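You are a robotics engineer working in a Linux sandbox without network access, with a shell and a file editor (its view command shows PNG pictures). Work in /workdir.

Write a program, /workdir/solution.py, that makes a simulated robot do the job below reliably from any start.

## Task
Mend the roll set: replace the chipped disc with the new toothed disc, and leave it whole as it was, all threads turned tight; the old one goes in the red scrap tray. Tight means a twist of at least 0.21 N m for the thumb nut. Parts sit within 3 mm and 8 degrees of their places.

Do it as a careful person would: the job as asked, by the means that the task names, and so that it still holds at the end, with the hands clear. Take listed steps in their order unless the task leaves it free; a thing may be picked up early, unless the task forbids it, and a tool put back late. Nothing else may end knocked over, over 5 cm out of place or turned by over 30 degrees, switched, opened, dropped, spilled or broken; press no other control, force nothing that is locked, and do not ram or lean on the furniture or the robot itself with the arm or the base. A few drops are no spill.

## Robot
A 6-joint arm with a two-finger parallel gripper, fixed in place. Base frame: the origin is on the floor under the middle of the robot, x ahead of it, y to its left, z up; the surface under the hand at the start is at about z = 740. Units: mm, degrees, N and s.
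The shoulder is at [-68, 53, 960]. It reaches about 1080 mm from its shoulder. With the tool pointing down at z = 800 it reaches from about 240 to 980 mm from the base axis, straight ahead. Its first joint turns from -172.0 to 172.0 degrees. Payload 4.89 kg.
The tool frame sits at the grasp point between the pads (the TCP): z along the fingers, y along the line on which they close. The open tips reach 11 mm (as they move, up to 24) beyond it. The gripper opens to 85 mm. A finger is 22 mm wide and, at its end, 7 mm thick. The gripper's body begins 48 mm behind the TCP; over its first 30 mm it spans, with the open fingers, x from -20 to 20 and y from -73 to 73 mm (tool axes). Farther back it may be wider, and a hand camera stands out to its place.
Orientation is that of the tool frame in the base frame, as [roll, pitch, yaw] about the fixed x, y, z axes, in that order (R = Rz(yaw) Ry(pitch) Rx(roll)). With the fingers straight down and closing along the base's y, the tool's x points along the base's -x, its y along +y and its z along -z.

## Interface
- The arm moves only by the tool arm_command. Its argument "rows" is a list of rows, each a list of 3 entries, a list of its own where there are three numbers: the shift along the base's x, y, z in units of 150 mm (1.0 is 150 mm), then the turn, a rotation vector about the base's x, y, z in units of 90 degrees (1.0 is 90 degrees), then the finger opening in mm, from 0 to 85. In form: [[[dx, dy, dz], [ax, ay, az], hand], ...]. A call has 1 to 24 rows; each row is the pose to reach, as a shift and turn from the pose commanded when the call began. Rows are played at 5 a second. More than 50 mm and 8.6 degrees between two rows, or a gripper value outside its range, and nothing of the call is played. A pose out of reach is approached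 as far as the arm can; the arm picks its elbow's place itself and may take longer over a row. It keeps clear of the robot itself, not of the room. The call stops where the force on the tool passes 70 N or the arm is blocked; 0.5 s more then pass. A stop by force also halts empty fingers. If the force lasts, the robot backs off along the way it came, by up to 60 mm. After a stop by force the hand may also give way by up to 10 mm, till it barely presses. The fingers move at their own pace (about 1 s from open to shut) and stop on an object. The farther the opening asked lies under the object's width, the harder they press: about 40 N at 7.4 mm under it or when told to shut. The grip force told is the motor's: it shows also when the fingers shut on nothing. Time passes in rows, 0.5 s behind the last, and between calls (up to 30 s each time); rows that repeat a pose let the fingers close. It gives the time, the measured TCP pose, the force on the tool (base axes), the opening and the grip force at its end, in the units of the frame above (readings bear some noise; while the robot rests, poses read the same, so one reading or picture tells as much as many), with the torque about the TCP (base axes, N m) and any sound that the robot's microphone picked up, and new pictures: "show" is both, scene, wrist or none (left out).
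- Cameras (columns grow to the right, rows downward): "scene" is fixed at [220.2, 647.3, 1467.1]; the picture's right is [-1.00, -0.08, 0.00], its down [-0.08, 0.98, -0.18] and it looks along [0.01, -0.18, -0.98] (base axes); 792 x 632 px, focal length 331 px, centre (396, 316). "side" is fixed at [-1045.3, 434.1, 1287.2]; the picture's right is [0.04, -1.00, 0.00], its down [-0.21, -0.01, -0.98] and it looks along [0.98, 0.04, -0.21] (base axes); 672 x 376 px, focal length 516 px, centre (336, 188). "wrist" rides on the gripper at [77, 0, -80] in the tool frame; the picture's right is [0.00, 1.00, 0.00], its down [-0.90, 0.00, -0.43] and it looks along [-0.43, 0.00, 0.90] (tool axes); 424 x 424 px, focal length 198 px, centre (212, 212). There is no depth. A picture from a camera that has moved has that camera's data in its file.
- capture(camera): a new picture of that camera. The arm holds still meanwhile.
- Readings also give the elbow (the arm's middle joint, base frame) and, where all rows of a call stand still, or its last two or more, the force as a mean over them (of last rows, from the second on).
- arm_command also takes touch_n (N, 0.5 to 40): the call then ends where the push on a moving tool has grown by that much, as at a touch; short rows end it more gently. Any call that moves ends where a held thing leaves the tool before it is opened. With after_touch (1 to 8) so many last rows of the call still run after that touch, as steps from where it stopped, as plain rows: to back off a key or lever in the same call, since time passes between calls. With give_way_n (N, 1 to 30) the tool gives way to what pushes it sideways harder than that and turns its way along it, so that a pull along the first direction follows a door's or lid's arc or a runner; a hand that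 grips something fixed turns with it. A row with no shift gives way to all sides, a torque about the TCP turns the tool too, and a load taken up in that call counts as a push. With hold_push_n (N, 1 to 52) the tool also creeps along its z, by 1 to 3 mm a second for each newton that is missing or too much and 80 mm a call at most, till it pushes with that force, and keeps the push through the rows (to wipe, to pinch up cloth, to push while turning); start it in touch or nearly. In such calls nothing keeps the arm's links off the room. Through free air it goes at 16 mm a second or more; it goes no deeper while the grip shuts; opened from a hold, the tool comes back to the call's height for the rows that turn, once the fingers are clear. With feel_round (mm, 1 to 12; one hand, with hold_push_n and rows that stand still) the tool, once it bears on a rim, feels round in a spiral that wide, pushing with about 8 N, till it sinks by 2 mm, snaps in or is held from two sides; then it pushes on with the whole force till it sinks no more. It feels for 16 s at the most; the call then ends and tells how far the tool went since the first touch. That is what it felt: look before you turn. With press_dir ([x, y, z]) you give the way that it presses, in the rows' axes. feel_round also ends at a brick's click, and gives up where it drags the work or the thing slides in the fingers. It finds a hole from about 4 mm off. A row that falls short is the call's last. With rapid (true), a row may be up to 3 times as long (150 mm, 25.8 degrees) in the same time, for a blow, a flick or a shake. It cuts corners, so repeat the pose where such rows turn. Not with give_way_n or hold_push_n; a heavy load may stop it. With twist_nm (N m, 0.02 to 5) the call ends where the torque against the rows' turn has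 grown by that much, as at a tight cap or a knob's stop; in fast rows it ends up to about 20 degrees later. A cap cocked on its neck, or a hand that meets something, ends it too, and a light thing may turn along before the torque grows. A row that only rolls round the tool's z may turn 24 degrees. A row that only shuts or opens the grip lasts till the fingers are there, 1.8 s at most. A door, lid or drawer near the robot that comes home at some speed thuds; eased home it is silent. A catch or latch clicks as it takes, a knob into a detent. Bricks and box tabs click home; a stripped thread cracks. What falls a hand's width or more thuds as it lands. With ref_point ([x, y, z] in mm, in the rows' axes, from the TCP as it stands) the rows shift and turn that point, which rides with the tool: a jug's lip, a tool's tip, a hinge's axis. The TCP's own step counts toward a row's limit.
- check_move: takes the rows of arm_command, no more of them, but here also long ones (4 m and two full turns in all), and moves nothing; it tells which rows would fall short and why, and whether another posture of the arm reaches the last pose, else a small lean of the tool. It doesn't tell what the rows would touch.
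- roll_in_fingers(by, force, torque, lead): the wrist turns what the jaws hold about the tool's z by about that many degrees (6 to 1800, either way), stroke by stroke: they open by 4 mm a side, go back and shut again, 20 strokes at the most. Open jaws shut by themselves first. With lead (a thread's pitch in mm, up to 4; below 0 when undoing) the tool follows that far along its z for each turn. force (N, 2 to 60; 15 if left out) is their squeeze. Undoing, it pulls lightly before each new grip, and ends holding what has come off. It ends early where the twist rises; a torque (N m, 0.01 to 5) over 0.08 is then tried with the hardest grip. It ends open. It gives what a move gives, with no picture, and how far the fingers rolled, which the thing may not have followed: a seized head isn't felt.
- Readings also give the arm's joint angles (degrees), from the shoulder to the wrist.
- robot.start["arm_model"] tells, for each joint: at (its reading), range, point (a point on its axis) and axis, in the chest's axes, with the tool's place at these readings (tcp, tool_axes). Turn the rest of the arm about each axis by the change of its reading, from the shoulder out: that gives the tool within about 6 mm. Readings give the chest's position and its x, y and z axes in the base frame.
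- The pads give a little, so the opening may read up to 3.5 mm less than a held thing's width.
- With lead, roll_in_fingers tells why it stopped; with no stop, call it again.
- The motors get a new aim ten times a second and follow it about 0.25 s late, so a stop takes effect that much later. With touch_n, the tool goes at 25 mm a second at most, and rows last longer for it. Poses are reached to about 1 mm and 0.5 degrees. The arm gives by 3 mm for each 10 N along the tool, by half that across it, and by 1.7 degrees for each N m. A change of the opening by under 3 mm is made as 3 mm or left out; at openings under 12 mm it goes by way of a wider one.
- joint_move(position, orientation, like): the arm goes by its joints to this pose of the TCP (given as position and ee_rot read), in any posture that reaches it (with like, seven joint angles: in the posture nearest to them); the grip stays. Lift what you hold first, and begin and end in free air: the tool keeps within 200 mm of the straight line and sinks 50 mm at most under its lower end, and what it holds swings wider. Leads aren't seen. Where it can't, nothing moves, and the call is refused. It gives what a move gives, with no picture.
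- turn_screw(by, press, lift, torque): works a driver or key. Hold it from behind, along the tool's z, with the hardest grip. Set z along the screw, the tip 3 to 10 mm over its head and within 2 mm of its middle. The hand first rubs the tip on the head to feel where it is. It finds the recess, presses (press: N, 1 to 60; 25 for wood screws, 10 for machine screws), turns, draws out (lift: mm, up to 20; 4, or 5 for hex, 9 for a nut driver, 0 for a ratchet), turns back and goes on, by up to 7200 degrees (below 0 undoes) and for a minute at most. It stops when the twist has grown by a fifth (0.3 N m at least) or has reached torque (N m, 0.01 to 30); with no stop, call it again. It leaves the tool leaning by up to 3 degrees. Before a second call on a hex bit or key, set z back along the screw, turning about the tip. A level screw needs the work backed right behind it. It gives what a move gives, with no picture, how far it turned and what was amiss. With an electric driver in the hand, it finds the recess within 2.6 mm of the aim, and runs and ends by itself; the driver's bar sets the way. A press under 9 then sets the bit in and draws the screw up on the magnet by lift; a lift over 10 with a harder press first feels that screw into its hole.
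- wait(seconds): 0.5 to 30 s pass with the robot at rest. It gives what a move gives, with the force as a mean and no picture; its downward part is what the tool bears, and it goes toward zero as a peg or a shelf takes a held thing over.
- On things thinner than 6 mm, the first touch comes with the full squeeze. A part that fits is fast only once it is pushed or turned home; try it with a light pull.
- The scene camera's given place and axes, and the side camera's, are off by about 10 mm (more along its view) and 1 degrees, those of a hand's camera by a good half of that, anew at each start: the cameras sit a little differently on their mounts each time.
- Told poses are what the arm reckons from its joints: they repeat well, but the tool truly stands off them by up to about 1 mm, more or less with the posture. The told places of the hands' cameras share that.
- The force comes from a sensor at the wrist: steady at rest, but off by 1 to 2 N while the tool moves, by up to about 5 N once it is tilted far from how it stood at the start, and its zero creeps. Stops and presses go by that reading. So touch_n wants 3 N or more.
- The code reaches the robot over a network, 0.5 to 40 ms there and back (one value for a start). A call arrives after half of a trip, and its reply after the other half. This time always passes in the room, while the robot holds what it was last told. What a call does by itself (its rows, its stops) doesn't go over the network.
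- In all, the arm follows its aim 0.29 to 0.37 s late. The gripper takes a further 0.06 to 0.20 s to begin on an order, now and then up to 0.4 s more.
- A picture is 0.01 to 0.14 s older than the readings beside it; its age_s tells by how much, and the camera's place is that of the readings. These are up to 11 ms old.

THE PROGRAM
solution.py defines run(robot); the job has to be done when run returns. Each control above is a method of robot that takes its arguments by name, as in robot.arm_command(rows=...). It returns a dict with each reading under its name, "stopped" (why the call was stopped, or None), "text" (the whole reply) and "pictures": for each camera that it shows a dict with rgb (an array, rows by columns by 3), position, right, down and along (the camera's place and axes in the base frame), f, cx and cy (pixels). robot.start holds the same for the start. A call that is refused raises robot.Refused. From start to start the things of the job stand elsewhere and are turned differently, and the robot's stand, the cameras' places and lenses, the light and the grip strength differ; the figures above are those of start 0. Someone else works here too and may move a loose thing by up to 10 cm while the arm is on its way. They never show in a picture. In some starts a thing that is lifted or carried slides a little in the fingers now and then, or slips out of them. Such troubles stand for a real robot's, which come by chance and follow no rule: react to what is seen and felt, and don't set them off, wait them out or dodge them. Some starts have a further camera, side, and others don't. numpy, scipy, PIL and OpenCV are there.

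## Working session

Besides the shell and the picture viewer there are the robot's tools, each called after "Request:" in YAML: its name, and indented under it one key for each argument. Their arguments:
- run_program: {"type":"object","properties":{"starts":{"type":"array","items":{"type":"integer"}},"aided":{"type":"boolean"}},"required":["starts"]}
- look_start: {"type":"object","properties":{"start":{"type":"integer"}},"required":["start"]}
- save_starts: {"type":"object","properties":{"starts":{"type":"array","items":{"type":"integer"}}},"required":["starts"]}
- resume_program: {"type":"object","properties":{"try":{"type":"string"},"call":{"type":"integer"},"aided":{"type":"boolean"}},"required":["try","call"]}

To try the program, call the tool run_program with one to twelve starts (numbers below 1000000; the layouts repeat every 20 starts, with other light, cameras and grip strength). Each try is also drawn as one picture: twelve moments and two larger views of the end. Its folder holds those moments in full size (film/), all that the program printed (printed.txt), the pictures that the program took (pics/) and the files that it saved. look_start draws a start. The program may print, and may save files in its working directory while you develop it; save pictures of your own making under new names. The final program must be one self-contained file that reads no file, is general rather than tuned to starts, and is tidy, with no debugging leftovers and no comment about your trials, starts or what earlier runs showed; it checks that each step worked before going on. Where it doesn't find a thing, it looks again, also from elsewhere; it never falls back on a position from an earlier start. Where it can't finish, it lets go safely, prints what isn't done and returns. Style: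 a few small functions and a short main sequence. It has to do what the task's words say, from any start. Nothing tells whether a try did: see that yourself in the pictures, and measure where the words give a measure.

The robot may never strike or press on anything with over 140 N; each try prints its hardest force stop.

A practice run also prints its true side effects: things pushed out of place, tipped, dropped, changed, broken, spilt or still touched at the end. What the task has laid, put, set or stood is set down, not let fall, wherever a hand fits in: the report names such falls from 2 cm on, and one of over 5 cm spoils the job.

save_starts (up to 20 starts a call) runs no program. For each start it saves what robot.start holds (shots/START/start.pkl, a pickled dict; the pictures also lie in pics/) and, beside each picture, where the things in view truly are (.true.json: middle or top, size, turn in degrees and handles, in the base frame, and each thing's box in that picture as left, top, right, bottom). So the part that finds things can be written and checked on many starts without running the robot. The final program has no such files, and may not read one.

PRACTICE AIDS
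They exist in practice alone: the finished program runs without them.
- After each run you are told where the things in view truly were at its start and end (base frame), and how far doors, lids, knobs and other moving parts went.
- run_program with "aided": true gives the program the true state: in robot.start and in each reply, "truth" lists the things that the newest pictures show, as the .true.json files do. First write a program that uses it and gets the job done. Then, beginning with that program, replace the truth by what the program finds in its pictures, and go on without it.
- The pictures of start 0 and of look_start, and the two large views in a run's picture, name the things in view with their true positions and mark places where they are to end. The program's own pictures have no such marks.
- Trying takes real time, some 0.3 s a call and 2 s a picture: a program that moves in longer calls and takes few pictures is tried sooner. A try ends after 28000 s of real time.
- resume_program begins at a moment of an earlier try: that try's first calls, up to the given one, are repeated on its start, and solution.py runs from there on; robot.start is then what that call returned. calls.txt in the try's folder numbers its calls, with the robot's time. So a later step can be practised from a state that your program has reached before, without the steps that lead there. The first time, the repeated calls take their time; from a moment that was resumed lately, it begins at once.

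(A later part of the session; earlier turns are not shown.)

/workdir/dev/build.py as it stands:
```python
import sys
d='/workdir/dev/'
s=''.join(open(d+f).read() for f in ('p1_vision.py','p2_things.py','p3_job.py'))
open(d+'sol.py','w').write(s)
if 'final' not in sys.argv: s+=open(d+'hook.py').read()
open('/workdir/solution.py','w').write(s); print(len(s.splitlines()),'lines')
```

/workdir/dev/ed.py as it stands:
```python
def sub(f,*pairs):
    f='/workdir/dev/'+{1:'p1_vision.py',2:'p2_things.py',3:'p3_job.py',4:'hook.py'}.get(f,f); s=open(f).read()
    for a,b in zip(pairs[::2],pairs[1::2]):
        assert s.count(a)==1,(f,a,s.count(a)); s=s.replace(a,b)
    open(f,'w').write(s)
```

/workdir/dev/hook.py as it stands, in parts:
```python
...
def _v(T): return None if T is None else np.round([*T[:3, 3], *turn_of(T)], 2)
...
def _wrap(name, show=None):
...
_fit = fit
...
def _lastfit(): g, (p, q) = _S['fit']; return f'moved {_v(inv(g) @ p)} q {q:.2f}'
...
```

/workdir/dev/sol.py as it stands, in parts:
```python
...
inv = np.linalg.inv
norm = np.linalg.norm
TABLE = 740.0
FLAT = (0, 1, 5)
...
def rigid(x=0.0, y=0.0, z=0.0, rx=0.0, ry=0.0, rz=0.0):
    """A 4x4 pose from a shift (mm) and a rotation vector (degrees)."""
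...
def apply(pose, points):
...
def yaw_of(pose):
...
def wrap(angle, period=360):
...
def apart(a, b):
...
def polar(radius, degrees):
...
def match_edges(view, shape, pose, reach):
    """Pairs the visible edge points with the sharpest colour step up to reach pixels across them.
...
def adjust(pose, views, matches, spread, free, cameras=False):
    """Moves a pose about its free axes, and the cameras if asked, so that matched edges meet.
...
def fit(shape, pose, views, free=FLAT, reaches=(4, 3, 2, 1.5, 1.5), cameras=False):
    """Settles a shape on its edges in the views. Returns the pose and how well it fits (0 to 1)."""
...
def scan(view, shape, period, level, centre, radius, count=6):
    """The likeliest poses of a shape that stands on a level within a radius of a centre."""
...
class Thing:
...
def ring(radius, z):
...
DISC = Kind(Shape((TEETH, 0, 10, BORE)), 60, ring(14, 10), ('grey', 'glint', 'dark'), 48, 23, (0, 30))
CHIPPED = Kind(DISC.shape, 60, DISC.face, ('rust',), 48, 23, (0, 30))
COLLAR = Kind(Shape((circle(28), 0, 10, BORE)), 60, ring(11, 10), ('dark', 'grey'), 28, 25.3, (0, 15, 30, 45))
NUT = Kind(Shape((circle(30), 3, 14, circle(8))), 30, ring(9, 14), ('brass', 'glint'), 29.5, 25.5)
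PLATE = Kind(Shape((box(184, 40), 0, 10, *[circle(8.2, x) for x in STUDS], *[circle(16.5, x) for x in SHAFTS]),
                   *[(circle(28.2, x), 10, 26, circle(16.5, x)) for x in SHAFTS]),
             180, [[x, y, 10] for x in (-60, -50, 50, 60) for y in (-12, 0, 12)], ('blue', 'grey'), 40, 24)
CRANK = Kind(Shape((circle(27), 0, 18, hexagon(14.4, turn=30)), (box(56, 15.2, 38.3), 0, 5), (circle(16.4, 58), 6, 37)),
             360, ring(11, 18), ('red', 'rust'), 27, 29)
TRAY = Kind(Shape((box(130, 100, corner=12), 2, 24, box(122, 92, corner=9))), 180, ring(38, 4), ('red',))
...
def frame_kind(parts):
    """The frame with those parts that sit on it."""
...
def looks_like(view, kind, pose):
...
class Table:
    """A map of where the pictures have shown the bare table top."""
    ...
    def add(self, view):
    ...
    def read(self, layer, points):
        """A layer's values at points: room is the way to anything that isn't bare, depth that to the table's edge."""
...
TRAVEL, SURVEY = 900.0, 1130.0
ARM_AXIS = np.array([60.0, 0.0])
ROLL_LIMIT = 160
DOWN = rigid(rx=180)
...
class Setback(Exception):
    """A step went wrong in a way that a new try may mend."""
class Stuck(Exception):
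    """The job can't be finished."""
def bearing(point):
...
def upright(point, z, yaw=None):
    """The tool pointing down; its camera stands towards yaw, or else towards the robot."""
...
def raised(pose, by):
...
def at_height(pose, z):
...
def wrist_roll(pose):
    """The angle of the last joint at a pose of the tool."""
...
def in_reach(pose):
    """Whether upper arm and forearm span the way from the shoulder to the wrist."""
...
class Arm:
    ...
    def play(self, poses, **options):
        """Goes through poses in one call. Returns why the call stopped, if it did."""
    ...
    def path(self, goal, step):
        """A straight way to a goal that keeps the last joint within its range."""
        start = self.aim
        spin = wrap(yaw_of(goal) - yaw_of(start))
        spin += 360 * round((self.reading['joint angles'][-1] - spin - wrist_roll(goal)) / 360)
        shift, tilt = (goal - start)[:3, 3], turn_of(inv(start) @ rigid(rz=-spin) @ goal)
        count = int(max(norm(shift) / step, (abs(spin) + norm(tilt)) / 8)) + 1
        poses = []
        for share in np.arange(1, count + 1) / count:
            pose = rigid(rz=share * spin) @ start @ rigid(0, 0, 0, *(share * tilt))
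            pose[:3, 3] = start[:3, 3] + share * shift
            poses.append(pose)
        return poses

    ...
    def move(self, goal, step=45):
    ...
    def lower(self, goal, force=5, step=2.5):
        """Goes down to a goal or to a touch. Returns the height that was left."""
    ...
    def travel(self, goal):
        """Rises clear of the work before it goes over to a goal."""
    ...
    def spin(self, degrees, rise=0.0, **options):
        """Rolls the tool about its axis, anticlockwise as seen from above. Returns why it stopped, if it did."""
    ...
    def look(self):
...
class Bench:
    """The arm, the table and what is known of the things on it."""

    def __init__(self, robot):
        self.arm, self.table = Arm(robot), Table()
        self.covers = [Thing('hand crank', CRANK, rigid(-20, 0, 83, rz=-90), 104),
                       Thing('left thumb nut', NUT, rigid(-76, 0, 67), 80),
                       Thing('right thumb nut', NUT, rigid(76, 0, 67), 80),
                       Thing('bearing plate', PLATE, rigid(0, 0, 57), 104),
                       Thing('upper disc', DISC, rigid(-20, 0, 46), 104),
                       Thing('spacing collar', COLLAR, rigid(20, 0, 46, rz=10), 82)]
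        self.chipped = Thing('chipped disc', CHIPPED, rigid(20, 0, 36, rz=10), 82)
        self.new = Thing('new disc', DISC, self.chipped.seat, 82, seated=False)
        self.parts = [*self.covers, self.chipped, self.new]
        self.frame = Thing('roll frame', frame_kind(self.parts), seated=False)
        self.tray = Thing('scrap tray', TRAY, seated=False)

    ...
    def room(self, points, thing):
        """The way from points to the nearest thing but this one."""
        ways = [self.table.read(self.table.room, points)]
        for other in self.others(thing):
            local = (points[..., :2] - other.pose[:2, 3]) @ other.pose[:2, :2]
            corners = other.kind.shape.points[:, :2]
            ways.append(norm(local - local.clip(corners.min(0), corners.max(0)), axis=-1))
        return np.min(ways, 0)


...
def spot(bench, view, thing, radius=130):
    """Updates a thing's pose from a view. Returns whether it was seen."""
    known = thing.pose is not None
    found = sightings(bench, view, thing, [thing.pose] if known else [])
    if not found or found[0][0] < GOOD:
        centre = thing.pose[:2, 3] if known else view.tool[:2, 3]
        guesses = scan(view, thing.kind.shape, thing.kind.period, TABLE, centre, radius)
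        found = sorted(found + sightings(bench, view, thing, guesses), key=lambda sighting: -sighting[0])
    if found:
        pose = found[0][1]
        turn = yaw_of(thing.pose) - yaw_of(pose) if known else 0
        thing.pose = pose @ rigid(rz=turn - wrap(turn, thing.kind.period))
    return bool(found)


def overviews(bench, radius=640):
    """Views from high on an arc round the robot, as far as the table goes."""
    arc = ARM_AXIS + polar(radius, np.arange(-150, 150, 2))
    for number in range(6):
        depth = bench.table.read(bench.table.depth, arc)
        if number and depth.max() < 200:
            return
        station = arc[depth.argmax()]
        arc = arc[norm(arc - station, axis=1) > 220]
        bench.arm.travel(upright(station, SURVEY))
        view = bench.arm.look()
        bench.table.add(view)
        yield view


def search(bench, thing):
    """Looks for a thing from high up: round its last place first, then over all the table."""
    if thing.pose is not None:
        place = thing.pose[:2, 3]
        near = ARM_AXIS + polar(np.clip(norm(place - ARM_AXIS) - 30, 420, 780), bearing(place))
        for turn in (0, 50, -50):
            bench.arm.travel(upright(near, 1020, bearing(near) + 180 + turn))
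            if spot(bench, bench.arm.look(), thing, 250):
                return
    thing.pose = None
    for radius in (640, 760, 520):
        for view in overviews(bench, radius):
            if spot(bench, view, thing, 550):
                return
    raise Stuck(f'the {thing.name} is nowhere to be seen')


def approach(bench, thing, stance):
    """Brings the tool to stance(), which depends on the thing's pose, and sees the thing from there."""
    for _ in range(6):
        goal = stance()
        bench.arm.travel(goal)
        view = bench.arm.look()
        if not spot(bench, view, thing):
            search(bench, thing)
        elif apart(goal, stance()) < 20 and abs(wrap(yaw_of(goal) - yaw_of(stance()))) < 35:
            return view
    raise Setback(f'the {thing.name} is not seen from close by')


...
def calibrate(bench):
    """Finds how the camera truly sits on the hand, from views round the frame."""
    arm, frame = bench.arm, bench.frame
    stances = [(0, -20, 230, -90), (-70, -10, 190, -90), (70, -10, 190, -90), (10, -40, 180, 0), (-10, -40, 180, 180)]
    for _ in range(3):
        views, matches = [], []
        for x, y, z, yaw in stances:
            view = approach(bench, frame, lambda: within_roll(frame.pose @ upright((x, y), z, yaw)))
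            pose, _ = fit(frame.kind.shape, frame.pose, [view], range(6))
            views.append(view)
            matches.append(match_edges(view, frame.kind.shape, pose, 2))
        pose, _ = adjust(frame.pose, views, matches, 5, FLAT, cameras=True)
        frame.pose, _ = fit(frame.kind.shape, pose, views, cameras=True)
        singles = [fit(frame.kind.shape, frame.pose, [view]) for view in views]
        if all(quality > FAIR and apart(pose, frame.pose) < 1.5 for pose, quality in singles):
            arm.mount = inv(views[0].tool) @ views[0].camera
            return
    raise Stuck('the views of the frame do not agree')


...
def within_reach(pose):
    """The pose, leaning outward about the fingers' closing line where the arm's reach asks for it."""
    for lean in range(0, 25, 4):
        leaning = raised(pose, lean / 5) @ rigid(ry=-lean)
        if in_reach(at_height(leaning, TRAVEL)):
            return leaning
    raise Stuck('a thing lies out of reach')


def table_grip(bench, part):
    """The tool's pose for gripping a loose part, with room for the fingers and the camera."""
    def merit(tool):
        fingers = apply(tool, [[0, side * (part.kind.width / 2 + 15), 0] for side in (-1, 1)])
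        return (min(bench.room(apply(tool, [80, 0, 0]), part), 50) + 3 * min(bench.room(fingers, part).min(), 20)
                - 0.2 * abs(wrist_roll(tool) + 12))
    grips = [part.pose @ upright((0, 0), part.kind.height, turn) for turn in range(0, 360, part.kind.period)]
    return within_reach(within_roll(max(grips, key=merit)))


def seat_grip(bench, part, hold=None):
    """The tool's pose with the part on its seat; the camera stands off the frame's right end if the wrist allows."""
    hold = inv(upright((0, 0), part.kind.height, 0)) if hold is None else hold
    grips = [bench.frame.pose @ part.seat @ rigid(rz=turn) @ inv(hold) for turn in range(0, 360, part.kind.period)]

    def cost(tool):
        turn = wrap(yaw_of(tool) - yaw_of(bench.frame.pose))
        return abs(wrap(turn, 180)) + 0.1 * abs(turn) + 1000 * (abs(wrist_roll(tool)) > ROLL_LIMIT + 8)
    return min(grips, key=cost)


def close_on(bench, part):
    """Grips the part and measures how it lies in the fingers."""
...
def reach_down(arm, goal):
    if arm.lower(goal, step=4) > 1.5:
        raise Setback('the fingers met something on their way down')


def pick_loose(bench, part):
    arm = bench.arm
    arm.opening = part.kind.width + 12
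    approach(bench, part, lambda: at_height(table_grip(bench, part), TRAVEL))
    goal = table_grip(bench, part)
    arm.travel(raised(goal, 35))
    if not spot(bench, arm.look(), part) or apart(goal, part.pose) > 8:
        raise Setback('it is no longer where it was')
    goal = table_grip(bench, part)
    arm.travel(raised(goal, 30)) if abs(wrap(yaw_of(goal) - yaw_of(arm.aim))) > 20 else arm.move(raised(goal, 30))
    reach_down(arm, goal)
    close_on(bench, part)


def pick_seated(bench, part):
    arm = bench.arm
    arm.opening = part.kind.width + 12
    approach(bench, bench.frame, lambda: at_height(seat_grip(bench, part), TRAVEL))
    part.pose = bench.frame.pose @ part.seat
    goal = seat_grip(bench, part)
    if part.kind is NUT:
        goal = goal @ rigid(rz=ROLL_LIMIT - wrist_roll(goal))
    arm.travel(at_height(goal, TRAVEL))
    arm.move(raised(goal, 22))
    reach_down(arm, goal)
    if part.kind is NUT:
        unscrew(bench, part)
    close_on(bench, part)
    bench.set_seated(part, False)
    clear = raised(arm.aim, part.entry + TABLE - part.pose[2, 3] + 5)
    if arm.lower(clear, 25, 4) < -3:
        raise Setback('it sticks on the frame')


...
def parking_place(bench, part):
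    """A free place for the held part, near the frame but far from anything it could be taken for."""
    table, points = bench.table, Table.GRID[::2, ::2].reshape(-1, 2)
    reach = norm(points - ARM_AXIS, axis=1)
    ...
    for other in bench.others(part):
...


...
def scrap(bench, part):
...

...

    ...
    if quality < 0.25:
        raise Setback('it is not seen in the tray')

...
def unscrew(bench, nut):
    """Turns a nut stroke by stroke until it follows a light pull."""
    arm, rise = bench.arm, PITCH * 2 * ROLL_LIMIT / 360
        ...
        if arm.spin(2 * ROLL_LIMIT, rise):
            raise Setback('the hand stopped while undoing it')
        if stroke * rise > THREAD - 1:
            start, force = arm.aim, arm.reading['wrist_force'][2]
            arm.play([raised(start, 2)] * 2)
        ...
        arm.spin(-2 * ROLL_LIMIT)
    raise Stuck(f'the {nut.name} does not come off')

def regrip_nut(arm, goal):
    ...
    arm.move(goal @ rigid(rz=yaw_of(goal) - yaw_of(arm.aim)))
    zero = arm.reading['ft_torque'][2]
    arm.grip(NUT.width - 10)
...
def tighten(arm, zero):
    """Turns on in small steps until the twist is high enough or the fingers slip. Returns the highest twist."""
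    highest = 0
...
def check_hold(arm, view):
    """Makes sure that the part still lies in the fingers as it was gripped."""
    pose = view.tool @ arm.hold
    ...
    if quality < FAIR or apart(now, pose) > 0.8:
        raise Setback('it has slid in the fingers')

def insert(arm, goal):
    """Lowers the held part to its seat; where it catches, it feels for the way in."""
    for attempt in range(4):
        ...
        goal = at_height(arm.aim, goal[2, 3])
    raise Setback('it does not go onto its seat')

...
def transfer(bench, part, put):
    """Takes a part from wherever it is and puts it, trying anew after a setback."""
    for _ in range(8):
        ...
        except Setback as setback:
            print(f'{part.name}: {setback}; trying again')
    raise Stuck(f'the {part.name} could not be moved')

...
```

```bash
cd /workdir/dev; cat > p3_job.py <<'E'


# ---------------------------------------------------------------- finding things

FAIR, GOOD = 0.55, 0.83  # fits, as shares of the best that this camera gives


class Bench:
    """The arm, the table and what is known of the things on it."""

    def __init__(self, robot):
        self.arm, self.table = Arm(robot), Table()
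        self.calibrated, self.best_fit = False, 0.6
        self.covers = [Thing('hand crank', CRANK, rigid(-20, 0, 83, rz=-90), 104),
                       Thing('left thumb nut', NUT, rigid(-76, 0, 67), 80),
                       Thing('right thumb nut', NUT, rigid(76, 0, 67), 80),
                       Thing('bearing plate', PLATE, rigid(0, 0, 57), 104),
                       Thing('upper disc', DISC, rigid(-20, 0, 46), 104),
                       Thing('spacing collar', COLLAR, rigid(20, 0, 46, rz=10), 82)]
        self.chipped = Thing('chipped disc', CHIPPED, rigid(20, 0, 36, rz=10), 82)
        self.new = Thing('new disc', DISC, self.chipped.seat, 82, seated=False)
        self.parts = [*self.covers, self.chipped, self.new]
        self.frame = Thing('roll frame', frame_kind(self.parts), seated=False)
        self.tray = Thing('scrap tray', TRAY, seated=False)

    def set_seated(self, part, seated):
        part.seated = seated
        self.frame.kind = frame_kind(self.parts)

    def others(self, thing):
        return [other for other in (self.frame, self.tray, *self.parts)
                if other is not thing and not other.seated and other.pose is not None]

    def room(self, points, thing):
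        """The way from points to the nearest thing but this one."""
        ways = [self.table.read(self.table.room, points)]
        for other in self.others(thing):
            local = (points[..., :2] - other.pose[:2, 3]) @ other.pose[:2, :2]
            corners = other.kind.shape.points[:, :2]
            ways.append(norm(local - local.clip(corners.min(0), corners.max(0)), axis=-1))
        return np.min(ways, 0)


def settle(bench, view, kind, guess):
    """The best fit from a guess. Until the camera is calibrated, the thing's distance is left open."""
    starts = [guess @ rigid(rz=turn) for turn in kind.twins]
    if bench.calibrated:
        return max((fit(kind.shape, start, [view]) for start in starts), key=quality_of)
    sight = (view.camera - guess)[:3, 3]
    starts = [rigid(*share * sight) @ start for start in starts for share in (-0.03, 0, 0.03)]
    return max((fit(kind.shape, start, [view], (0, 1, 2, 5)) for start in starts), key=quality_of)


def sightings(bench, view, thing, guesses):
    """The fits from those guesses that settle on the thing in a view."""
    kind, found = thing.kind, []
    for guess in guesses:
        pose, quality = settle(bench, view, kind, guess)
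        around = bench.table.read(bench.table.bare, apply(pose, ring(kind.shape.radius + 12, 0)))
        taken = any(other.kind.shape is kind.shape and apart(other.pose, pose) < 10 for other in bench.others(thing))
        if quality > FAIR * bench.best_fit and around.mean() > 0.25 and not taken and looks_like(view, kind, pose):
            found.append((pose, quality))
    return found


def spot(bench, view, thing, radius=130):
    """Updates a thing's pose from a view. Returns whether it was seen."""
    known = thing.pose is not None
    found = sightings(bench, view, thing, [thing.pose] if known else [])
    if not found or found[0][1] < GOOD * bench.best_fit:
        centre = thing.pose[:2, 3] if known else view.tool[:2, 3]
        found += sightings(bench, view, thing, scan(view, thing.kind.shape, thing.kind.period, TABLE, centre, radius))
    if found:
        pose, _ = max(found, key=quality_of)
        turn = yaw_of(thing.pose) - yaw_of(pose) if known else 0
        thing.pose = pose @ rigid(rz=turn - wrap(turn, thing.kind.period))
    return bool(found)


def overviews(bench, radius):
    """Views from high on an arc round the robot, as far as the table goes."""
    arc = ARM_AXIS + polar(radius, np.arange(-150, 150, 2))
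    for number in range(6):
        depth = bench.table.read(bench.table.depth, arc)
        if number and depth.max() < 200:
            return
        station = arc[depth.argmax()]
        arc = arc[norm(arc - station, axis=1) > 220]
        bench.arm.travel(upright(station, SURVEY))
        view = bench.arm.look()
        bench.table.add(view)
        yield view


def search(bench, thing):
    """Looks for a thing from high up: round its last place first, then over all the table."""
    if thing.pose is not None:
        place = thing.pose[:2, 3]
        near = ARM_AXIS + polar(np.clip(norm(place - ARM_AXIS) - 30, 420, 780), bearing(place))
        for turn in (0, 50, -50):
            bench.arm.travel(upright(near, 1020, bearing(near) + 180 + turn))
            if spot(bench, bench.arm.look(), thing, 250):
                return
    thing.pose = None
    for radius in (640, 760, 520):
        for view in overviews(bench, radius):
            if spot(bench, view, thing, 550):
                return
    raise Stuck(f'the {thing.name} is nowhere to be seen')


def approach(bench, thing, stance):
    """Brings the tool to stance(), which depends on the thing's pose, and sees the thing from there."""
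    for _ in range(5):
        goal = stance()
        bench.arm.travel(goal)
        view = bench.arm.look()
        if not spot(bench, view, thing):
            search(bench, thing)
        elif apart(goal, stance()) < 20 and abs(wrap(yaw_of(goal) - yaw_of(stance()))) < 35:
            return view
    raise Setback(f'the {thing.name} is not seen from close by')


def calibrate(bench):
    """Measures how the camera truly sits on the hand and where the frame stands, from views round the frame."""
    arm, frame, shape = bench.arm, bench.frame, bench.frame.kind.shape
    views, matches = [], []
    for x, y, z, yaw in (0, -20, 230, -90), (-70, -10, 190, -90), (70, -10, 190, -90), (10, -40, 180, 0), (-10, -40, 180, 180):
        view = approach(bench, frame, lambda: within_roll(at_height(frame.pose @ upright((x, y), 0, yaw), TABLE + z)))
        pose, _ = fit(shape, frame.pose, [view], range(6))
        views.append(view)
        matches.append(match_edges(view, shape, pose, 2))
    pose, _ = adjust(at_height(frame.pose, TABLE), views, matches, 5, FLAT, cameras=True)
    pose, quality = fit(shape, pose, views, cameras=True)
    singles = [fit(shape, pose, [view]) for view in views]
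    if any(single_quality < 0.7 * quality or apart(single, pose) > 1.5 for single, single_quality in singles):
        raise Setback('the views of the frame do not agree')
    arm.mount = inv(views[0].tool) @ views[0].camera
    frame.pose, bench.best_fit, bench.calibrated = pose, quality, True


def survey(bench):
    """Maps the table, calibrates the camera and finds the frame, the tray and the new disc."""
    bench.table.add(bench.arm.look())
    views = list(overviews(bench, 640))
    for thing in (bench.frame, bench.tray, bench.new):
        if not any(spot(bench, view, thing, 550) for view in views):
            search(bench, thing)
        if thing is bench.frame:
            calibrate(bench)
            for view in views:
                view.camera = view.tool @ bench.arm.mount


def visit(bench, part, stance):
    """Sees the frame from stance(). Its measured pose is kept unless the part's seat has clearly moved."""
    frame, measured = bench.frame, bench.frame.pose
    view = approach(bench, frame, lambda: at_height(stance(), TRAVEL))
    if apart(measured @ part.seat, frame.pose @ part.seat) < 1.8 and abs(wrap(yaw_of(measured) - yaw_of(frame.pose))) < 0.8:
        frame.pose = measured
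    return view


def on_seat(bench, view, part):
    """Whether a view shows the part on its seat, or a nut anywhere on its thread."""
    seat = bench.frame.pose @ part.seat
    starts = [raised(seat, height) for height in ((0, THREAD) if part.kind is NUT else (0,))]
    fits = [fit(part.kind.shape, start, [view], (2, 5), (2, 1.5, 1.5)) for start in starts]
    return any(quality > 0.45 * bench.best_fit and abs(pose[2, 3] - start[2, 3]) < 4 and looks_like(view, part.kind, pose)
               for start, (pose, quality) in zip(starts, fits))


# ---------------------------------------------------------------- taking and setting down

def within_roll(pose):
    roll = wrist_roll(pose)
    return pose @ rigid(rz=np.clip(roll, -ROLL_LIMIT, ROLL_LIMIT) - roll)


def within_reach(pose):
    """The pose, leaning outward where the arm's reach asks for it."""
    for lean in range(0, 25, 4):
        leaning = raised(pose, lean / 5) @ rigid(ry=-lean)
        if in_reach(at_height(leaning, TRAVEL)):
            return leaning
    raise Stuck('a thing lies out of reach')


def table_grip(bench, part):
    """The tool's pose for gripping a loose part, with room for the fingers and the camera."""
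    def merit(tool):
        fingers = apply(tool, [[0, side * (part.kind.width / 2 + 15), 0] for side in (-1, 1)])
        return (min(bench.room(apply(tool, [80, 0, 0]), part), 50) + 3 * min(bench.room(fingers, part).min(), 20)
                - 0.2 * abs(wrist_roll(tool) + 12))
    grips = [part.pose @ upright((0, 0), part.kind.height, turn) for turn in range(0, 360, part.kind.period)]
    return within_reach(within_roll(max(grips, key=merit)))


def seat_grip(bench, part):
    """The tool's pose with the part on its seat; the camera stands off the frame's right end if the wrist allows."""
    grip = inv(bench.arm.hold) if bench.arm.part else upright((0, 0), part.kind.height, 0)
    grips = [bench.frame.pose @ part.seat @ rigid(rz=turn) @ grip for turn in range(0, 360, part.kind.period)]

    def cost(tool):
        turn = wrap(yaw_of(tool) - yaw_of(bench.frame.pose))
        return abs(wrap(turn, 180)) + 0.1 * abs(turn) + 1000 * (abs(wrist_roll(tool)) > ROLL_LIMIT + 8)
    return min(grips, key=cost)


def reach_down(arm, goal):
    if arm.lower(goal, step=4) > 1.5:
        raise Setback('the fingers met something on their way down')


def pick_loose(bench, part):
    """Takes a part off the table and measures how it lies in the fingers."""
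    arm = bench.arm
    approach(bench, part, lambda: at_height(table_grip(bench, part), TRAVEL))
    goal = table_grip(bench, part)
    arm.travel(raised(goal, 35))
    if not spot(bench, arm.look(), part) or apart(goal, part.pose) > 8:
        raise Setback('it is no longer where it was')
    goal = table_grip(bench, part)
    arm.move(raised(goal, 30))
    reach_down(arm, goal)
    arm.close_on(part)
    view = arm.look()
    pose, quality = fit(part.kind.shape, part.pose, [view])
    if quality < FAIR * bench.best_fit:
        raise Setback('it does not lie square in the fingers')
    arm.part, arm.hold = part, inv(view.tool) @ pose


def pick_seated(bench, part):
    """Takes a part off the frame; a nut is undone first."""
    arm = bench.arm
    if not on_seat(bench, visit(bench, part, lambda: seat_grip(bench, part)), part):
        raise Setback('it is not seen on its seat')
    goal = seat_grip(bench, part)
    if part.kind is NUT:
        goal = goal @ rigid(rz=ROLL_LIMIT - wrist_roll(goal))
    arm.travel(raised(goal, 22))
    reach_down(arm, goal)
    if part.kind is NUT:
        unscrew(arm, part)
    else:
        arm.close_on(part)
    arm.part, arm.hold = part, inv(upright((0, 0), part.kind.height, 0))
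    bench.set_seated(part, False)
    if arm.lower(at_height(arm.aim, TABLE + part.entry + part.kind.height + 5), 25, 4) < -3:
        raise Setback('it sticks on the frame')


def set_down(arm, point, level):
    """Lowers the held part onto a surface until it bears, lets go and looks at it."""
    part, hold = arm.part, arm.hold
    goal = within_reach(rigid(*point, level, rz=bearing(point) + 180 + yaw_of(inv(DOWN) @ hold)) @ inv(hold))
    arm.travel(raised(goal, 20))
    arm.lower(raised(goal, -8), 4, 2.5)
    arm.release(part)
    part.pose = rigid(*point, level, rz=yaw_of(goal @ hold))
    arm.travel(at_height(arm.aim, TRAVEL))
    return arm.look()


def parking_place(bench, part):
    """A free place for the held part, near the frame but far from anything it could be taken for."""
    table, points = bench.table, Table.GRID[::2, ::2].reshape(-1, 2)
    reach = norm(points - ARM_AXIS, axis=1)
    points = points[(reach > 420) & (reach < 800) & (table.read(table.depth, points) > 120)]
    cost = norm(points - bench.frame.pose[:2, 3], axis=1) + 0.5 * norm(points - ARM_AXIS, axis=1)
    cost += 30 * (part.kind.shape.radius + 65 - bench.room(points, part)).clip(0)
    for other in bench.others(part):
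        if other.kind is part.kind:
            cost += 5 * (230 - norm(points - other.pose[:2, 3], axis=1)).clip(0)
    return points[cost.argmin()]


def park(bench, part):
    if not spot(bench, set_down(bench.arm, parking_place(bench, part), TABLE), part):
        search(bench, part)


def scrap(bench, part):
    tray = bench.tray

    def stance():
        point = tray.pose[:2, 3]
        return upright(ARM_AXIS + polar(min(norm(point - ARM_AXIS) + 30, 860), bearing(point)), TRAVEL + 40)
    approach(bench, tray, stance)
    view = set_down(bench.arm, tray.pose[:2, 3], TABLE + 4)
    part.pose, quality = settle(bench, view, part.kind, part.pose)
    if quality < 0.3 * bench.best_fit:
        raise Setback('it is not seen in the tray')


# ---------------------------------------------------------------- threads

PITCH, THREAD = 1.25, 7.0
STROKE = 2 * ROLL_LIMIT
LEAD = PITCH * STROKE / 360
NEEDED_TWIST, AIMED_TWIST = 0.26, 0.35


def unscrew(arm, nut):
    """Turns a nut stroke by stroke until it follows a light pull."""
    for stroke in range(1, 13):
        arm.close_on(nut)
        if arm.spin(STROKE, LEAD):
            raise Setback('the hand stopped while undoing it')
        if stroke * LEAD > THREAD - 1:
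            start, force = arm.aim, arm.reading['wrist_force'][2]
            arm.play([raised(start, 2)] * 2)
            if force - arm.reading['wrist_force'][2] < 2.5:
                return
            arm.play([start])
        arm.release(nut)
        arm.spin(-STROKE)
    raise Stuck(f'the {nut.name} does not come off')


def tighten(arm, zero):
    """Turns on in small steps until the twist is high enough or the fingers slip. Returns the highest twist."""
    highest = 0
    for _ in range(20):
        arm.spin(-1.5)
        twist = arm.reading['ft_torque'][2] - zero
        highest = max(highest, twist)
        if twist > AIMED_TWIST or twist < highest - 0.12:
            break
    return highest


def screw_down(arm, nut, home):
    """Runs a nut down its thread and turns it tight; home is the tool's pose with the nut on its seat."""
    for stroke in range(14):
        left = max(THREAD - stroke * LEAD, 0)
        arm.release(nut)
        arm.spin(arm.reading['joint angles'][-1] + ROLL_LIMIT)
        arm.move(upright(home[:2, 3], home[2, 3] + left, yaw_of(arm.aim)))
        zero = arm.reading['ft_torque'][2]
        arm.close_on(nut)
        snug = arm.spin(-STROKE, -min(LEAD + 0.7, left), twist_nm=0.15)
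        if snug and arm.reading['joint angles'][-1] < ROLL_LIMIT - 20 and tighten(arm, zero) > NEEDED_TWIST:
            if left > 2 * LEAD:
                raise Setback('it binds on its thread')
            return
    raise Setback('it does not turn tight')


# ---------------------------------------------------------------- fitting

def check_hold(bench, view):
    """Makes sure that the part still lies in the fingers as it was gripped."""
    pose = view.tool @ bench.arm.hold
    view.screens = view.screens[:1]
    now, quality = fit(bench.arm.part.kind.shape, pose, [view])
    if quality < FAIR * bench.best_fit or apart(now, pose) > 0.8:
        raise Setback('it has slid in the fingers')


def insert(arm, goal):
    """Lowers the held part to its seat; where it catches, it feels for the way in."""
    for attempt in range(4):
        if arm.lower(raised(goal, -4), 6) < 5.5:
            return
        if attempt % 2 == 0:
            arm.play([arm.aim] * 2, hold_push_n=8, feel_round=3)
        else:
            turn = 2 if arm.part.kind is PLATE else 12
            arm.play([arm.aim @ rigid(rz=turn * np.sin(np.radians(a))) for a in range(15, 361, 15)], hold_push_n=6)
        goal = at_height(arm.aim, goal[2, 3])
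    raise Setback('it does not go onto its seat')


def install(bench, part):
    """Puts the held part on its seat; a nut is turned tight."""
    arm, frame = bench.arm, bench.frame
    aside = rigid(y=-70 if part.kind is PLATE else 0)
    check_hold(bench, visit(bench, part, lambda: frame.pose @ aside @ inv(frame.pose) @ seat_grip(bench, part)))
    goal = seat_grip(bench, part)
    arm.travel(raised(goal, part.entry - part.seat[2, 3] + 6))
    insert(arm, raised(goal, THREAD if part.kind is NUT else 0))
    bench.set_seated(part, True)
    if part.kind is NUT:
        screw_down(arm, part, frame.pose @ part.seat @ rigid(z=NUT.height))
    arm.release(part)
    arm.travel(at_height(arm.aim, TRAVEL))


# ---------------------------------------------------------------- the job

def recover(bench, part):
    """After a setback: sets down a part that is still held, or else sees whether it sits on its seat."""
    arm = bench.arm
    if arm.part:
        return park(bench, part)
    arm.release(part)
    seated = on_seat(bench, visit(bench, part, lambda: seat_grip(bench, part)), part)
    if part.pose is None:
        part.pose = bench.frame.pose @ at_height(part.seat, 0)
    bench.set_seated(part, seated)


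def transfer(bench, part, put):
    """Takes a part from wherever it is and puts it, trying anew after a setback."""
    for attempt in range(8):
        try:
            if attempt:
                recover(bench, part)
            bench.arm.opening = part.kind.width + 12
            (pick_seated if part.seated else pick_loose)(bench, part)
            return put(bench, part)
        except Setback as setback:
            print(f'{part.name}: {setback}; trying again')
    raise Stuck(f'the {part.name} could not be moved')


def prepare(bench):
    for _ in range(3):
        try:
            return survey(bench)
        except Setback as setback:
            print(f'{setback}; looking again')
    raise Stuck('the things on the table could not be measured')


def inspect(bench):
    """Looks at the crank, the nuts and the plate once more."""
    for part in bench.covers[:4]:
        if not on_seat(bench, visit(bench, part, lambda: seat_grip(bench, part)), part):
            print(f'The {part.name} is not seen on its seat.')


def withdraw(bench):
    """Sets down what is still held and lifts the open hand clear."""
    arm = bench.arm
    with suppress(Setback, Stuck, arm.robot.Refused):
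        if arm.part:
            set_down(arm, parking_place(bench, arm.part), TABLE)
    with suppress(Setback, arm.robot.Refused):
        arm.part = None
        arm.grip(min(arm.reading['width'] + 11, 85))
        arm.move(at_height(arm.aim, 1000), 20)


def run(robot):
    bench = Bench(robot)
    steps = [*[(part, park) for part in bench.covers], (bench.chipped, scrap),
             *[(part, install) for part in (bench.new, *reversed(bench.covers))]]
    try:
        prepare(bench)
        while steps:
            transfer(bench, *steps[0])
            steps.pop(0)
        inspect(bench)
    except (Setback, Stuck, robot.Refused) as reason:
        print(f'Stopped: {reason}. Not done:', ', '.join(f'{put.__name__} the {part.name}' for part, put in steps) or 'the last look')
    withdraw(bench)
E
python3 - <<'E'
from ed import sub
sub(1,'from dataclasses import dataclass\n','from contextlib import suppress\nfrom dataclasses import dataclass\n',
'def edge_field(','def quality_of(result):\n    return result[1]\n\n\ndef edge_field(')
sub(2,'''    def release(self):
        part, self.part = self.part, None
        self.grip(part.kind.width + 11)
''','''    def close_on(self, part):
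        self.grip(part.kind.width - 10)
        if abs(self.reading['width'] - part.kind.width) > 3.5:
            raise Setback('the fingers did not close on it')

    def release(self, part):
        self.part = None
        self.grip(part.kind.width + 11)
''')
sub(4,"for _n in 'survey search transfer pick_loose pick_seated park scrap install unscrew screw_down'.split(): _wrap(_n)",
"for _n in 'survey search transfer pick_seated park scrap install unscrew screw_down recover inspect withdraw'.split(): _wrap(_n)",
"for q, p in r[:2])","for p, q in sorted(r, key=lambda s: -s[1])[:2])",
"_wrap('close_on', lambda r, b, p: f'hold {_v(DOWN @ b.arm.hold)} ' + _lastfit())","_wrap('pick_loose', lambda r, b, p: f'hold {_v(DOWN @ b.arm.hold)} ' + _lastfit())\n_wrap('on_seat', lambda r, *a: f'{r} ' + _lastfit())\n_wrap('pick_loose')",
"frame {_v(b.frame.pose)}')","frame {_v(b.frame.pose)} best {b.best_fit:.2f}')")
E
python3 build.py; python3 - <<'E'
import sys; sys.path.insert(0,'/workdir/dev')
from sol import *
for hy in (0,40,120):
    hold=inv(upright((0,0),23,hy)); point=(500,400)
    goal=rigid(*point,740,rz=bearing(point)+180+yaw_of(inv(DOWN)@hold))@inv(hold)
    print(yaw_of(goal),wrap(bearing(point)+180),goal[:3,3])
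E
```

```text
1063 lines
-137.72631099390622 -137.72631099390628 [500. 400. 763.]
-137.72631099390625 -137.72631099390628 [500. 400. 763.]
-137.72631099390625 -137.72631099390628 [500. 400. 763.]
```

```bash
cd /workdir/dev; python3 - <<'E'
from ed import sub
sub(3,'''    return any(quality > 0.45 * bench.best_fit and abs(pose[2, 3] - start[2, 3]) < 4 and looks_like(view, part.kind, pose)
               for start, (pose, quality) in zip(starts, fits))''','''    return any(quality > (0.45 if looks_like(view, part.kind, pose) else 0.7) * bench.best_fit
               for start, (pose, quality) in zip(starts, fits) if abs(pose[2, 3] - start[2, 3]) < 4)''')
sub(4,"_wrap('on_seat', lambda r, *a: f'{r} ' + _lastfit())","""def _os(r, b, v, p):
    s = b.frame.pose @ p.seat; t, q = _fit(p.kind.shape, s, [v], (2, 5), (2, 1.5, 1.5)); return f'{r} rel {q / b.best_fit:.2f} dz {t[2, 3] - s[2, 3]:.1f} colour {looks_like(v, p.kind, t)}'
_wrap('on_seat', _os)""")
E
python3 build.py; python3 -m pyflakes sol.py 2>&1 | head
```

```text
1065 lines
python3.13: No module named pyflakes
```

Request:
run_program:
  starts: [26,4,10,11]
  aided: true

```text
start 26: the program ran to its end; ended at 871 s after 169 calls; force stops 0; side effects: none; picture: runs/013_start26/film.png
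truly, at the start (base frame, mm): roll frame middle [384.0, 387.0, 792.0], turned -25.0 degrees; drive gear middle [366.0, 395.0, 761.0], turned -25.0 degrees; drive gear middle [402.0, 378.0, 761.0], turned -15.0 degrees; toothed disc middle [366.0, 395.0, 771.0], turned -25.0 degrees; toothed disc middle [275.0, 656.0, 745.0], turned 87.0 degrees; toothed disc middle [366.0, 395.0, 791.0], turned -25.0 degrees; bearing plate middle [384.0, 387.0, 810.0], turned -25.0 degrees; hand crank middle [354.0, 370.0, 842.0], turned -25.0 degrees; thumb nut middle [315.0, 419.0, 814.0], turned -25.0 degrees; thumb nut middle [453.0, 355.0, 814.0], turned -25.0 degrees; chipped disc middle [402.0, 378.0, 781.0], turned -15.0 degrees; red scrap tray top [728.0, 518.0, 744.0], turned -48.0 degrees
truly, at the end (base frame, mm): roll frame middle [384.0, 387.0, 792.0], turned -25.0 degrees; drive gear middle [366.0, 395.0, 761.0], turned -25.0 degrees; drive gear middle [402.0, 378.0, 761.0], turned -15.0 degrees; toothed disc middle [366.0, 395.0, 771.0], turned -25.0 degrees; toothed disc middle [275.0, 656.0, 745.0], turned 87.0 degrees; toothed disc middle [366.0, 395.0, 791.0], turned -25.0 degrees; bearing plate middle [384.0, 387.0, 810.0], turned -25.0 degrees; hand crank middle [354.0, 370.0, 842.0], turned -25.0 degrees; thumb nut middle [315.0, 419.0, 814.0], turned -25.0 degrees; thumb nut middle [453.0, 355.0, 814.0], turned -25.0 degrees; chipped disc middle [402.0, 378.0, 781.0], turned -15.0 degrees; red scrap tray top [728.0, 518.0, 744.0], turned -48.0 degrees
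the roll frame is not seen from close by; looking again
the roll frame is not seen from close by; looking again
the roll frame is not seen from close by; looking again
Stopped: the things on the table could not be measured. Not done: park the hand crank, park the left thumb nut, park the right thumb nut, park the bearing plate, park the upper disc, park the spacing collar, scrap the chipped disc, install the new disc, install the spacing collar, install the upper disc, install the bearing plate, install the right thumb nut, install the left thumb nut, install the hand crank
end t 870.5 cpu 709

start 4: the program ran to its end; ended at 810 s after 458 calls; force stops 0; side effects: none; picture: runs/013_start4/film.png
truly, at the start (base frame, mm): roll frame middle [502.0, 648.0, 792.0], turned -42.0 degrees; drive gear middle [487.0, 661.0, 761.0], turned -42.0 degrees; drive gear middle [517.0, 635.0, 761.0], turned -32.0 degrees; toothed disc middle [487.0, 661.0, 771.0], turned -42.0 degrees; spacing collar middle [517.0, 635.0, 771.0], turned -32.0 degrees; spacing collar middle [487.0, 661.0, 781.0], turned -42.0 degrees; toothed disc middle [354.0, 563.0, 745.0], turned 69.0 degrees; toothed disc middle [487.0, 661.0, 791.0], turned -42.0 degrees; spacing collar middle [517.0, 635.0, 791.0], turned -32.0 degrees; bearing plate middle [502.0, 648.0, 810.0], turned -42.0 degrees; hand crank middle [469.0, 641.0, 842.0], turned -42.0 degrees; thumb nut middle [445.0, 699.0, 814.0], turned -42.0 degrees; thumb nut middle [559.0, 598.0, 814.0], turned -42.0 degrees; chipped disc middle [517.0, 635.0, 781.0], turned -32.0 degrees; red scrap tray top [597.0, 454.0, 744.0], turned -40.0 degrees
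truly, at the end (base frame, mm): roll frame middle [501.0, 648.0, 792.0], turned -42.0 degrees; drive gear middle [486.0, 661.0, 761.0], turned -42.0 degrees; drive gear middle [516.0, 634.0, 761.0], turned -32.0 degrees; toothed disc middle [486.0, 661.0, 771.0], turned -42.0 degrees; spacing collar middle [516.0, 634.0, 771.0], turned -32.0 degrees; spacing collar middle [486.0, 661.0, 781.0], turned -42.0 degrees; toothed disc middle [516.0, 634.0, 781.0], turned -151.0 degrees; toothed disc middle [486.0, 661.0, 791.0], turned -41.0 degrees; spacing collar middle [516.0, 634.0, 791.0], turned -35.0 degrees; bearing plate middle [501.0, 647.0, 810.0], turned -41.0 degrees; hand crank middle [469.0, 640.0, 842.0], turned -41.0 degrees; thumb nut middle [445.0, 698.0, 814.0], turned -11.0 degrees; thumb nut middle [558.0, 597.0, 814.0], turned -41.0 degrees; chipped disc middle [596.0, 453.0, 749.0], turned -140.0 degrees; red scrap tray top [597.0, 454.0, 744.0], turned -40.0 degrees; leaflet middle [694.0, 848.0, 873.0], turned -41.0 degrees
left thumb nut: the left thumb nut is not seen from close by; trying again
left thumb nut: the left thumb nut is not seen from close by; trying again
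end t 809.7 cpu 68

start 10: the program ran to its end; ended at 745 s after 402 calls; force stops 0; side effects: none; picture: runs/013_start10/film.png
truly, at the start (base frame, mm): roll frame middle [557.0, 503.0, 792.0], turned -43.0 degrees; drive gear middle [543.0, 517.0, 761.0], turned -43.0 degrees; drive gear middle [572.0, 490.0, 761.0], turned -33.0 degrees; toothed disc middle [543.0, 517.0, 771.0], turned -43.0 degrees; spacing collar middle [572.0, 490.0, 771.0], turned -33.0 degrees; spacing collar middle [543.0, 517.0, 781.0], turned -43.0 degrees; toothed disc middle [460.0, 675.0, 745.0], turned -166.0 degrees; toothed disc middle [543.0, 517.0, 791.0], turned -43.0 degrees; spacing collar middle [572.0, 489.0, 791.0], turned -33.0 degrees; bearing plate middle [557.0, 503.0, 810.0], turned -43.0 degrees; hand crank middle [524.0, 496.0, 842.0], turned -42.0 degrees; thumb nut middle [501.0, 554.0, 814.0], turned -43.0 degrees; thumb nut middle [613.0, 452.0, 814.0], turned -43.0 degrees; chipped disc middle [572.0, 489.0, 781.0], turned -33.0 degrees; red scrap tray top [825.0, 458.0, 744.0], turned -77.0 degrees
truly, at the end (base frame, mm): roll frame middle [557.0, 503.0, 792.0], turned -43.0 degrees; drive gear middle [542.0, 516.0, 761.0], turned -43.0 degrees; drive gear middle [572.0, 489.0, 761.0], turned -33.0 degrees; toothed disc middle [542.0, 516.0, 771.0], turned -43.0 degrees; spacing collar middle [572.0, 489.0, 771.0], turned -33.0 degrees; spacing collar middle [542.0, 516.0, 781.0], turned -43.0 degrees; toothed disc middle [572.0, 489.0, 781.0], turned -92.0 degrees; toothed disc middle [542.0, 516.0, 791.0], turned -43.0 degrees; spacing collar middle [572.0, 489.0, 791.0], turned -34.0 degrees; bearing plate middle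 [557.0, 502.0, 810.0], turned -42.0 degrees; hand crank middle [524.0, 496.0, 842.0], turned -43.0 degrees; thumb nut middle [501.0, 554.0, 814.0], turned -49.0 degrees; thumb nut middle [613.0, 451.0, 814.0], turned -26.0 degrees; chipped disc middle [826.0, 457.0, 749.0], turned -149.0 degrees; red scrap tray top [825.0, 458.0, 744.0], turned -77.0 degrees; leaflet middle [631.0, 780.0, 873.0], turned -49.0 degrees
end t 745.0 cpu 76

start 11: the program ran to its end; ended at 873 s after 472 calls; force stops 0; side effects: none; picture: runs/013_start11/film.png
truly, at the start (base frame, mm): roll frame middle [598.0, 460.0, 792.0], turned -57.0 degrees; drive gear middle [588.0, 477.0, 761.0], turned -57.0 degrees; drive gear middle [609.0, 443.0, 761.0], turned -47.0 degrees; toothed disc middle [588.0, 477.0, 771.0], turned -57.0 degrees; spacing collar middle [588.0, 477.0, 781.0], turned -57.0 degrees; toothed disc middle [372.0, 414.0, 745.0], turned -104.0 degrees; toothed disc middle [588.0, 477.0, 791.0], turned -57.0 degrees; spacing collar middle [609.0, 443.0, 791.0], turned -47.0 degrees; bearing plate middle [598.0, 460.0, 810.0], turned -57.0 degrees; hand crank middle [565.0, 462.0, 842.0], turned -57.0 degrees; thumb nut middle [557.0, 524.0, 814.0], turned -57.0 degrees; thumb nut middle [640.0, 396.0, 814.0], turned -57.0 degrees; chipped disc middle [609.0, 443.0, 781.0], turned -47.0 degrees; red scrap tray top [871.0, 374.0, 744.0], turned -24.0 degrees
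truly, at the end (base frame, mm): roll frame middle [598.0, 460.0, 792.0], turned -57.0 degrees; drive gear middle [587.0, 476.0, 761.0], turned -57.0 degrees; drive gear middle [609.0, 443.0, 761.0], turned -47.0 degrees; toothed disc middle [587.0, 476.0, 771.0], turned -57.0 degrees; spacing collar middle [587.0, 476.0, 781.0], turned -57.0 degrees; toothed disc middle [608.0, 443.0, 781.0], turned 13.0 degrees; toothed disc middle [587.0, 477.0, 791.0], turned -57.0 degrees; spacing collar middle [608.0, 443.0, 791.0], turned 10.0 degrees; bearing plate middle [598.0, 459.0, 810.0], turned -57.0 degrees; hand crank middle [564.0, 461.0, 842.0], turned -57.0 degrees; thumb nut middle [556.0, 523.0, 814.0], turned -53.0 degrees; thumb nut middle [639.0, 396.0, 814.0], turned -124.0 degrees; chipped disc middle [872.0, 376.0, 749.0], turned -155.0 degrees; red scrap tray top [871.0, 374.0, 744.0], turned -24.0 degrees; leaflet middle [743.0, 701.0, 873.0], turned -42.0 degrees; scrap tray middle [871.0, 374.0, 752.0], turned -24.0 degrees
chipped disc: it slipped from the fingers; trying again
bearing plate: the roll frame is not seen from close by; trying again
end t 873.2 cpu 119
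```

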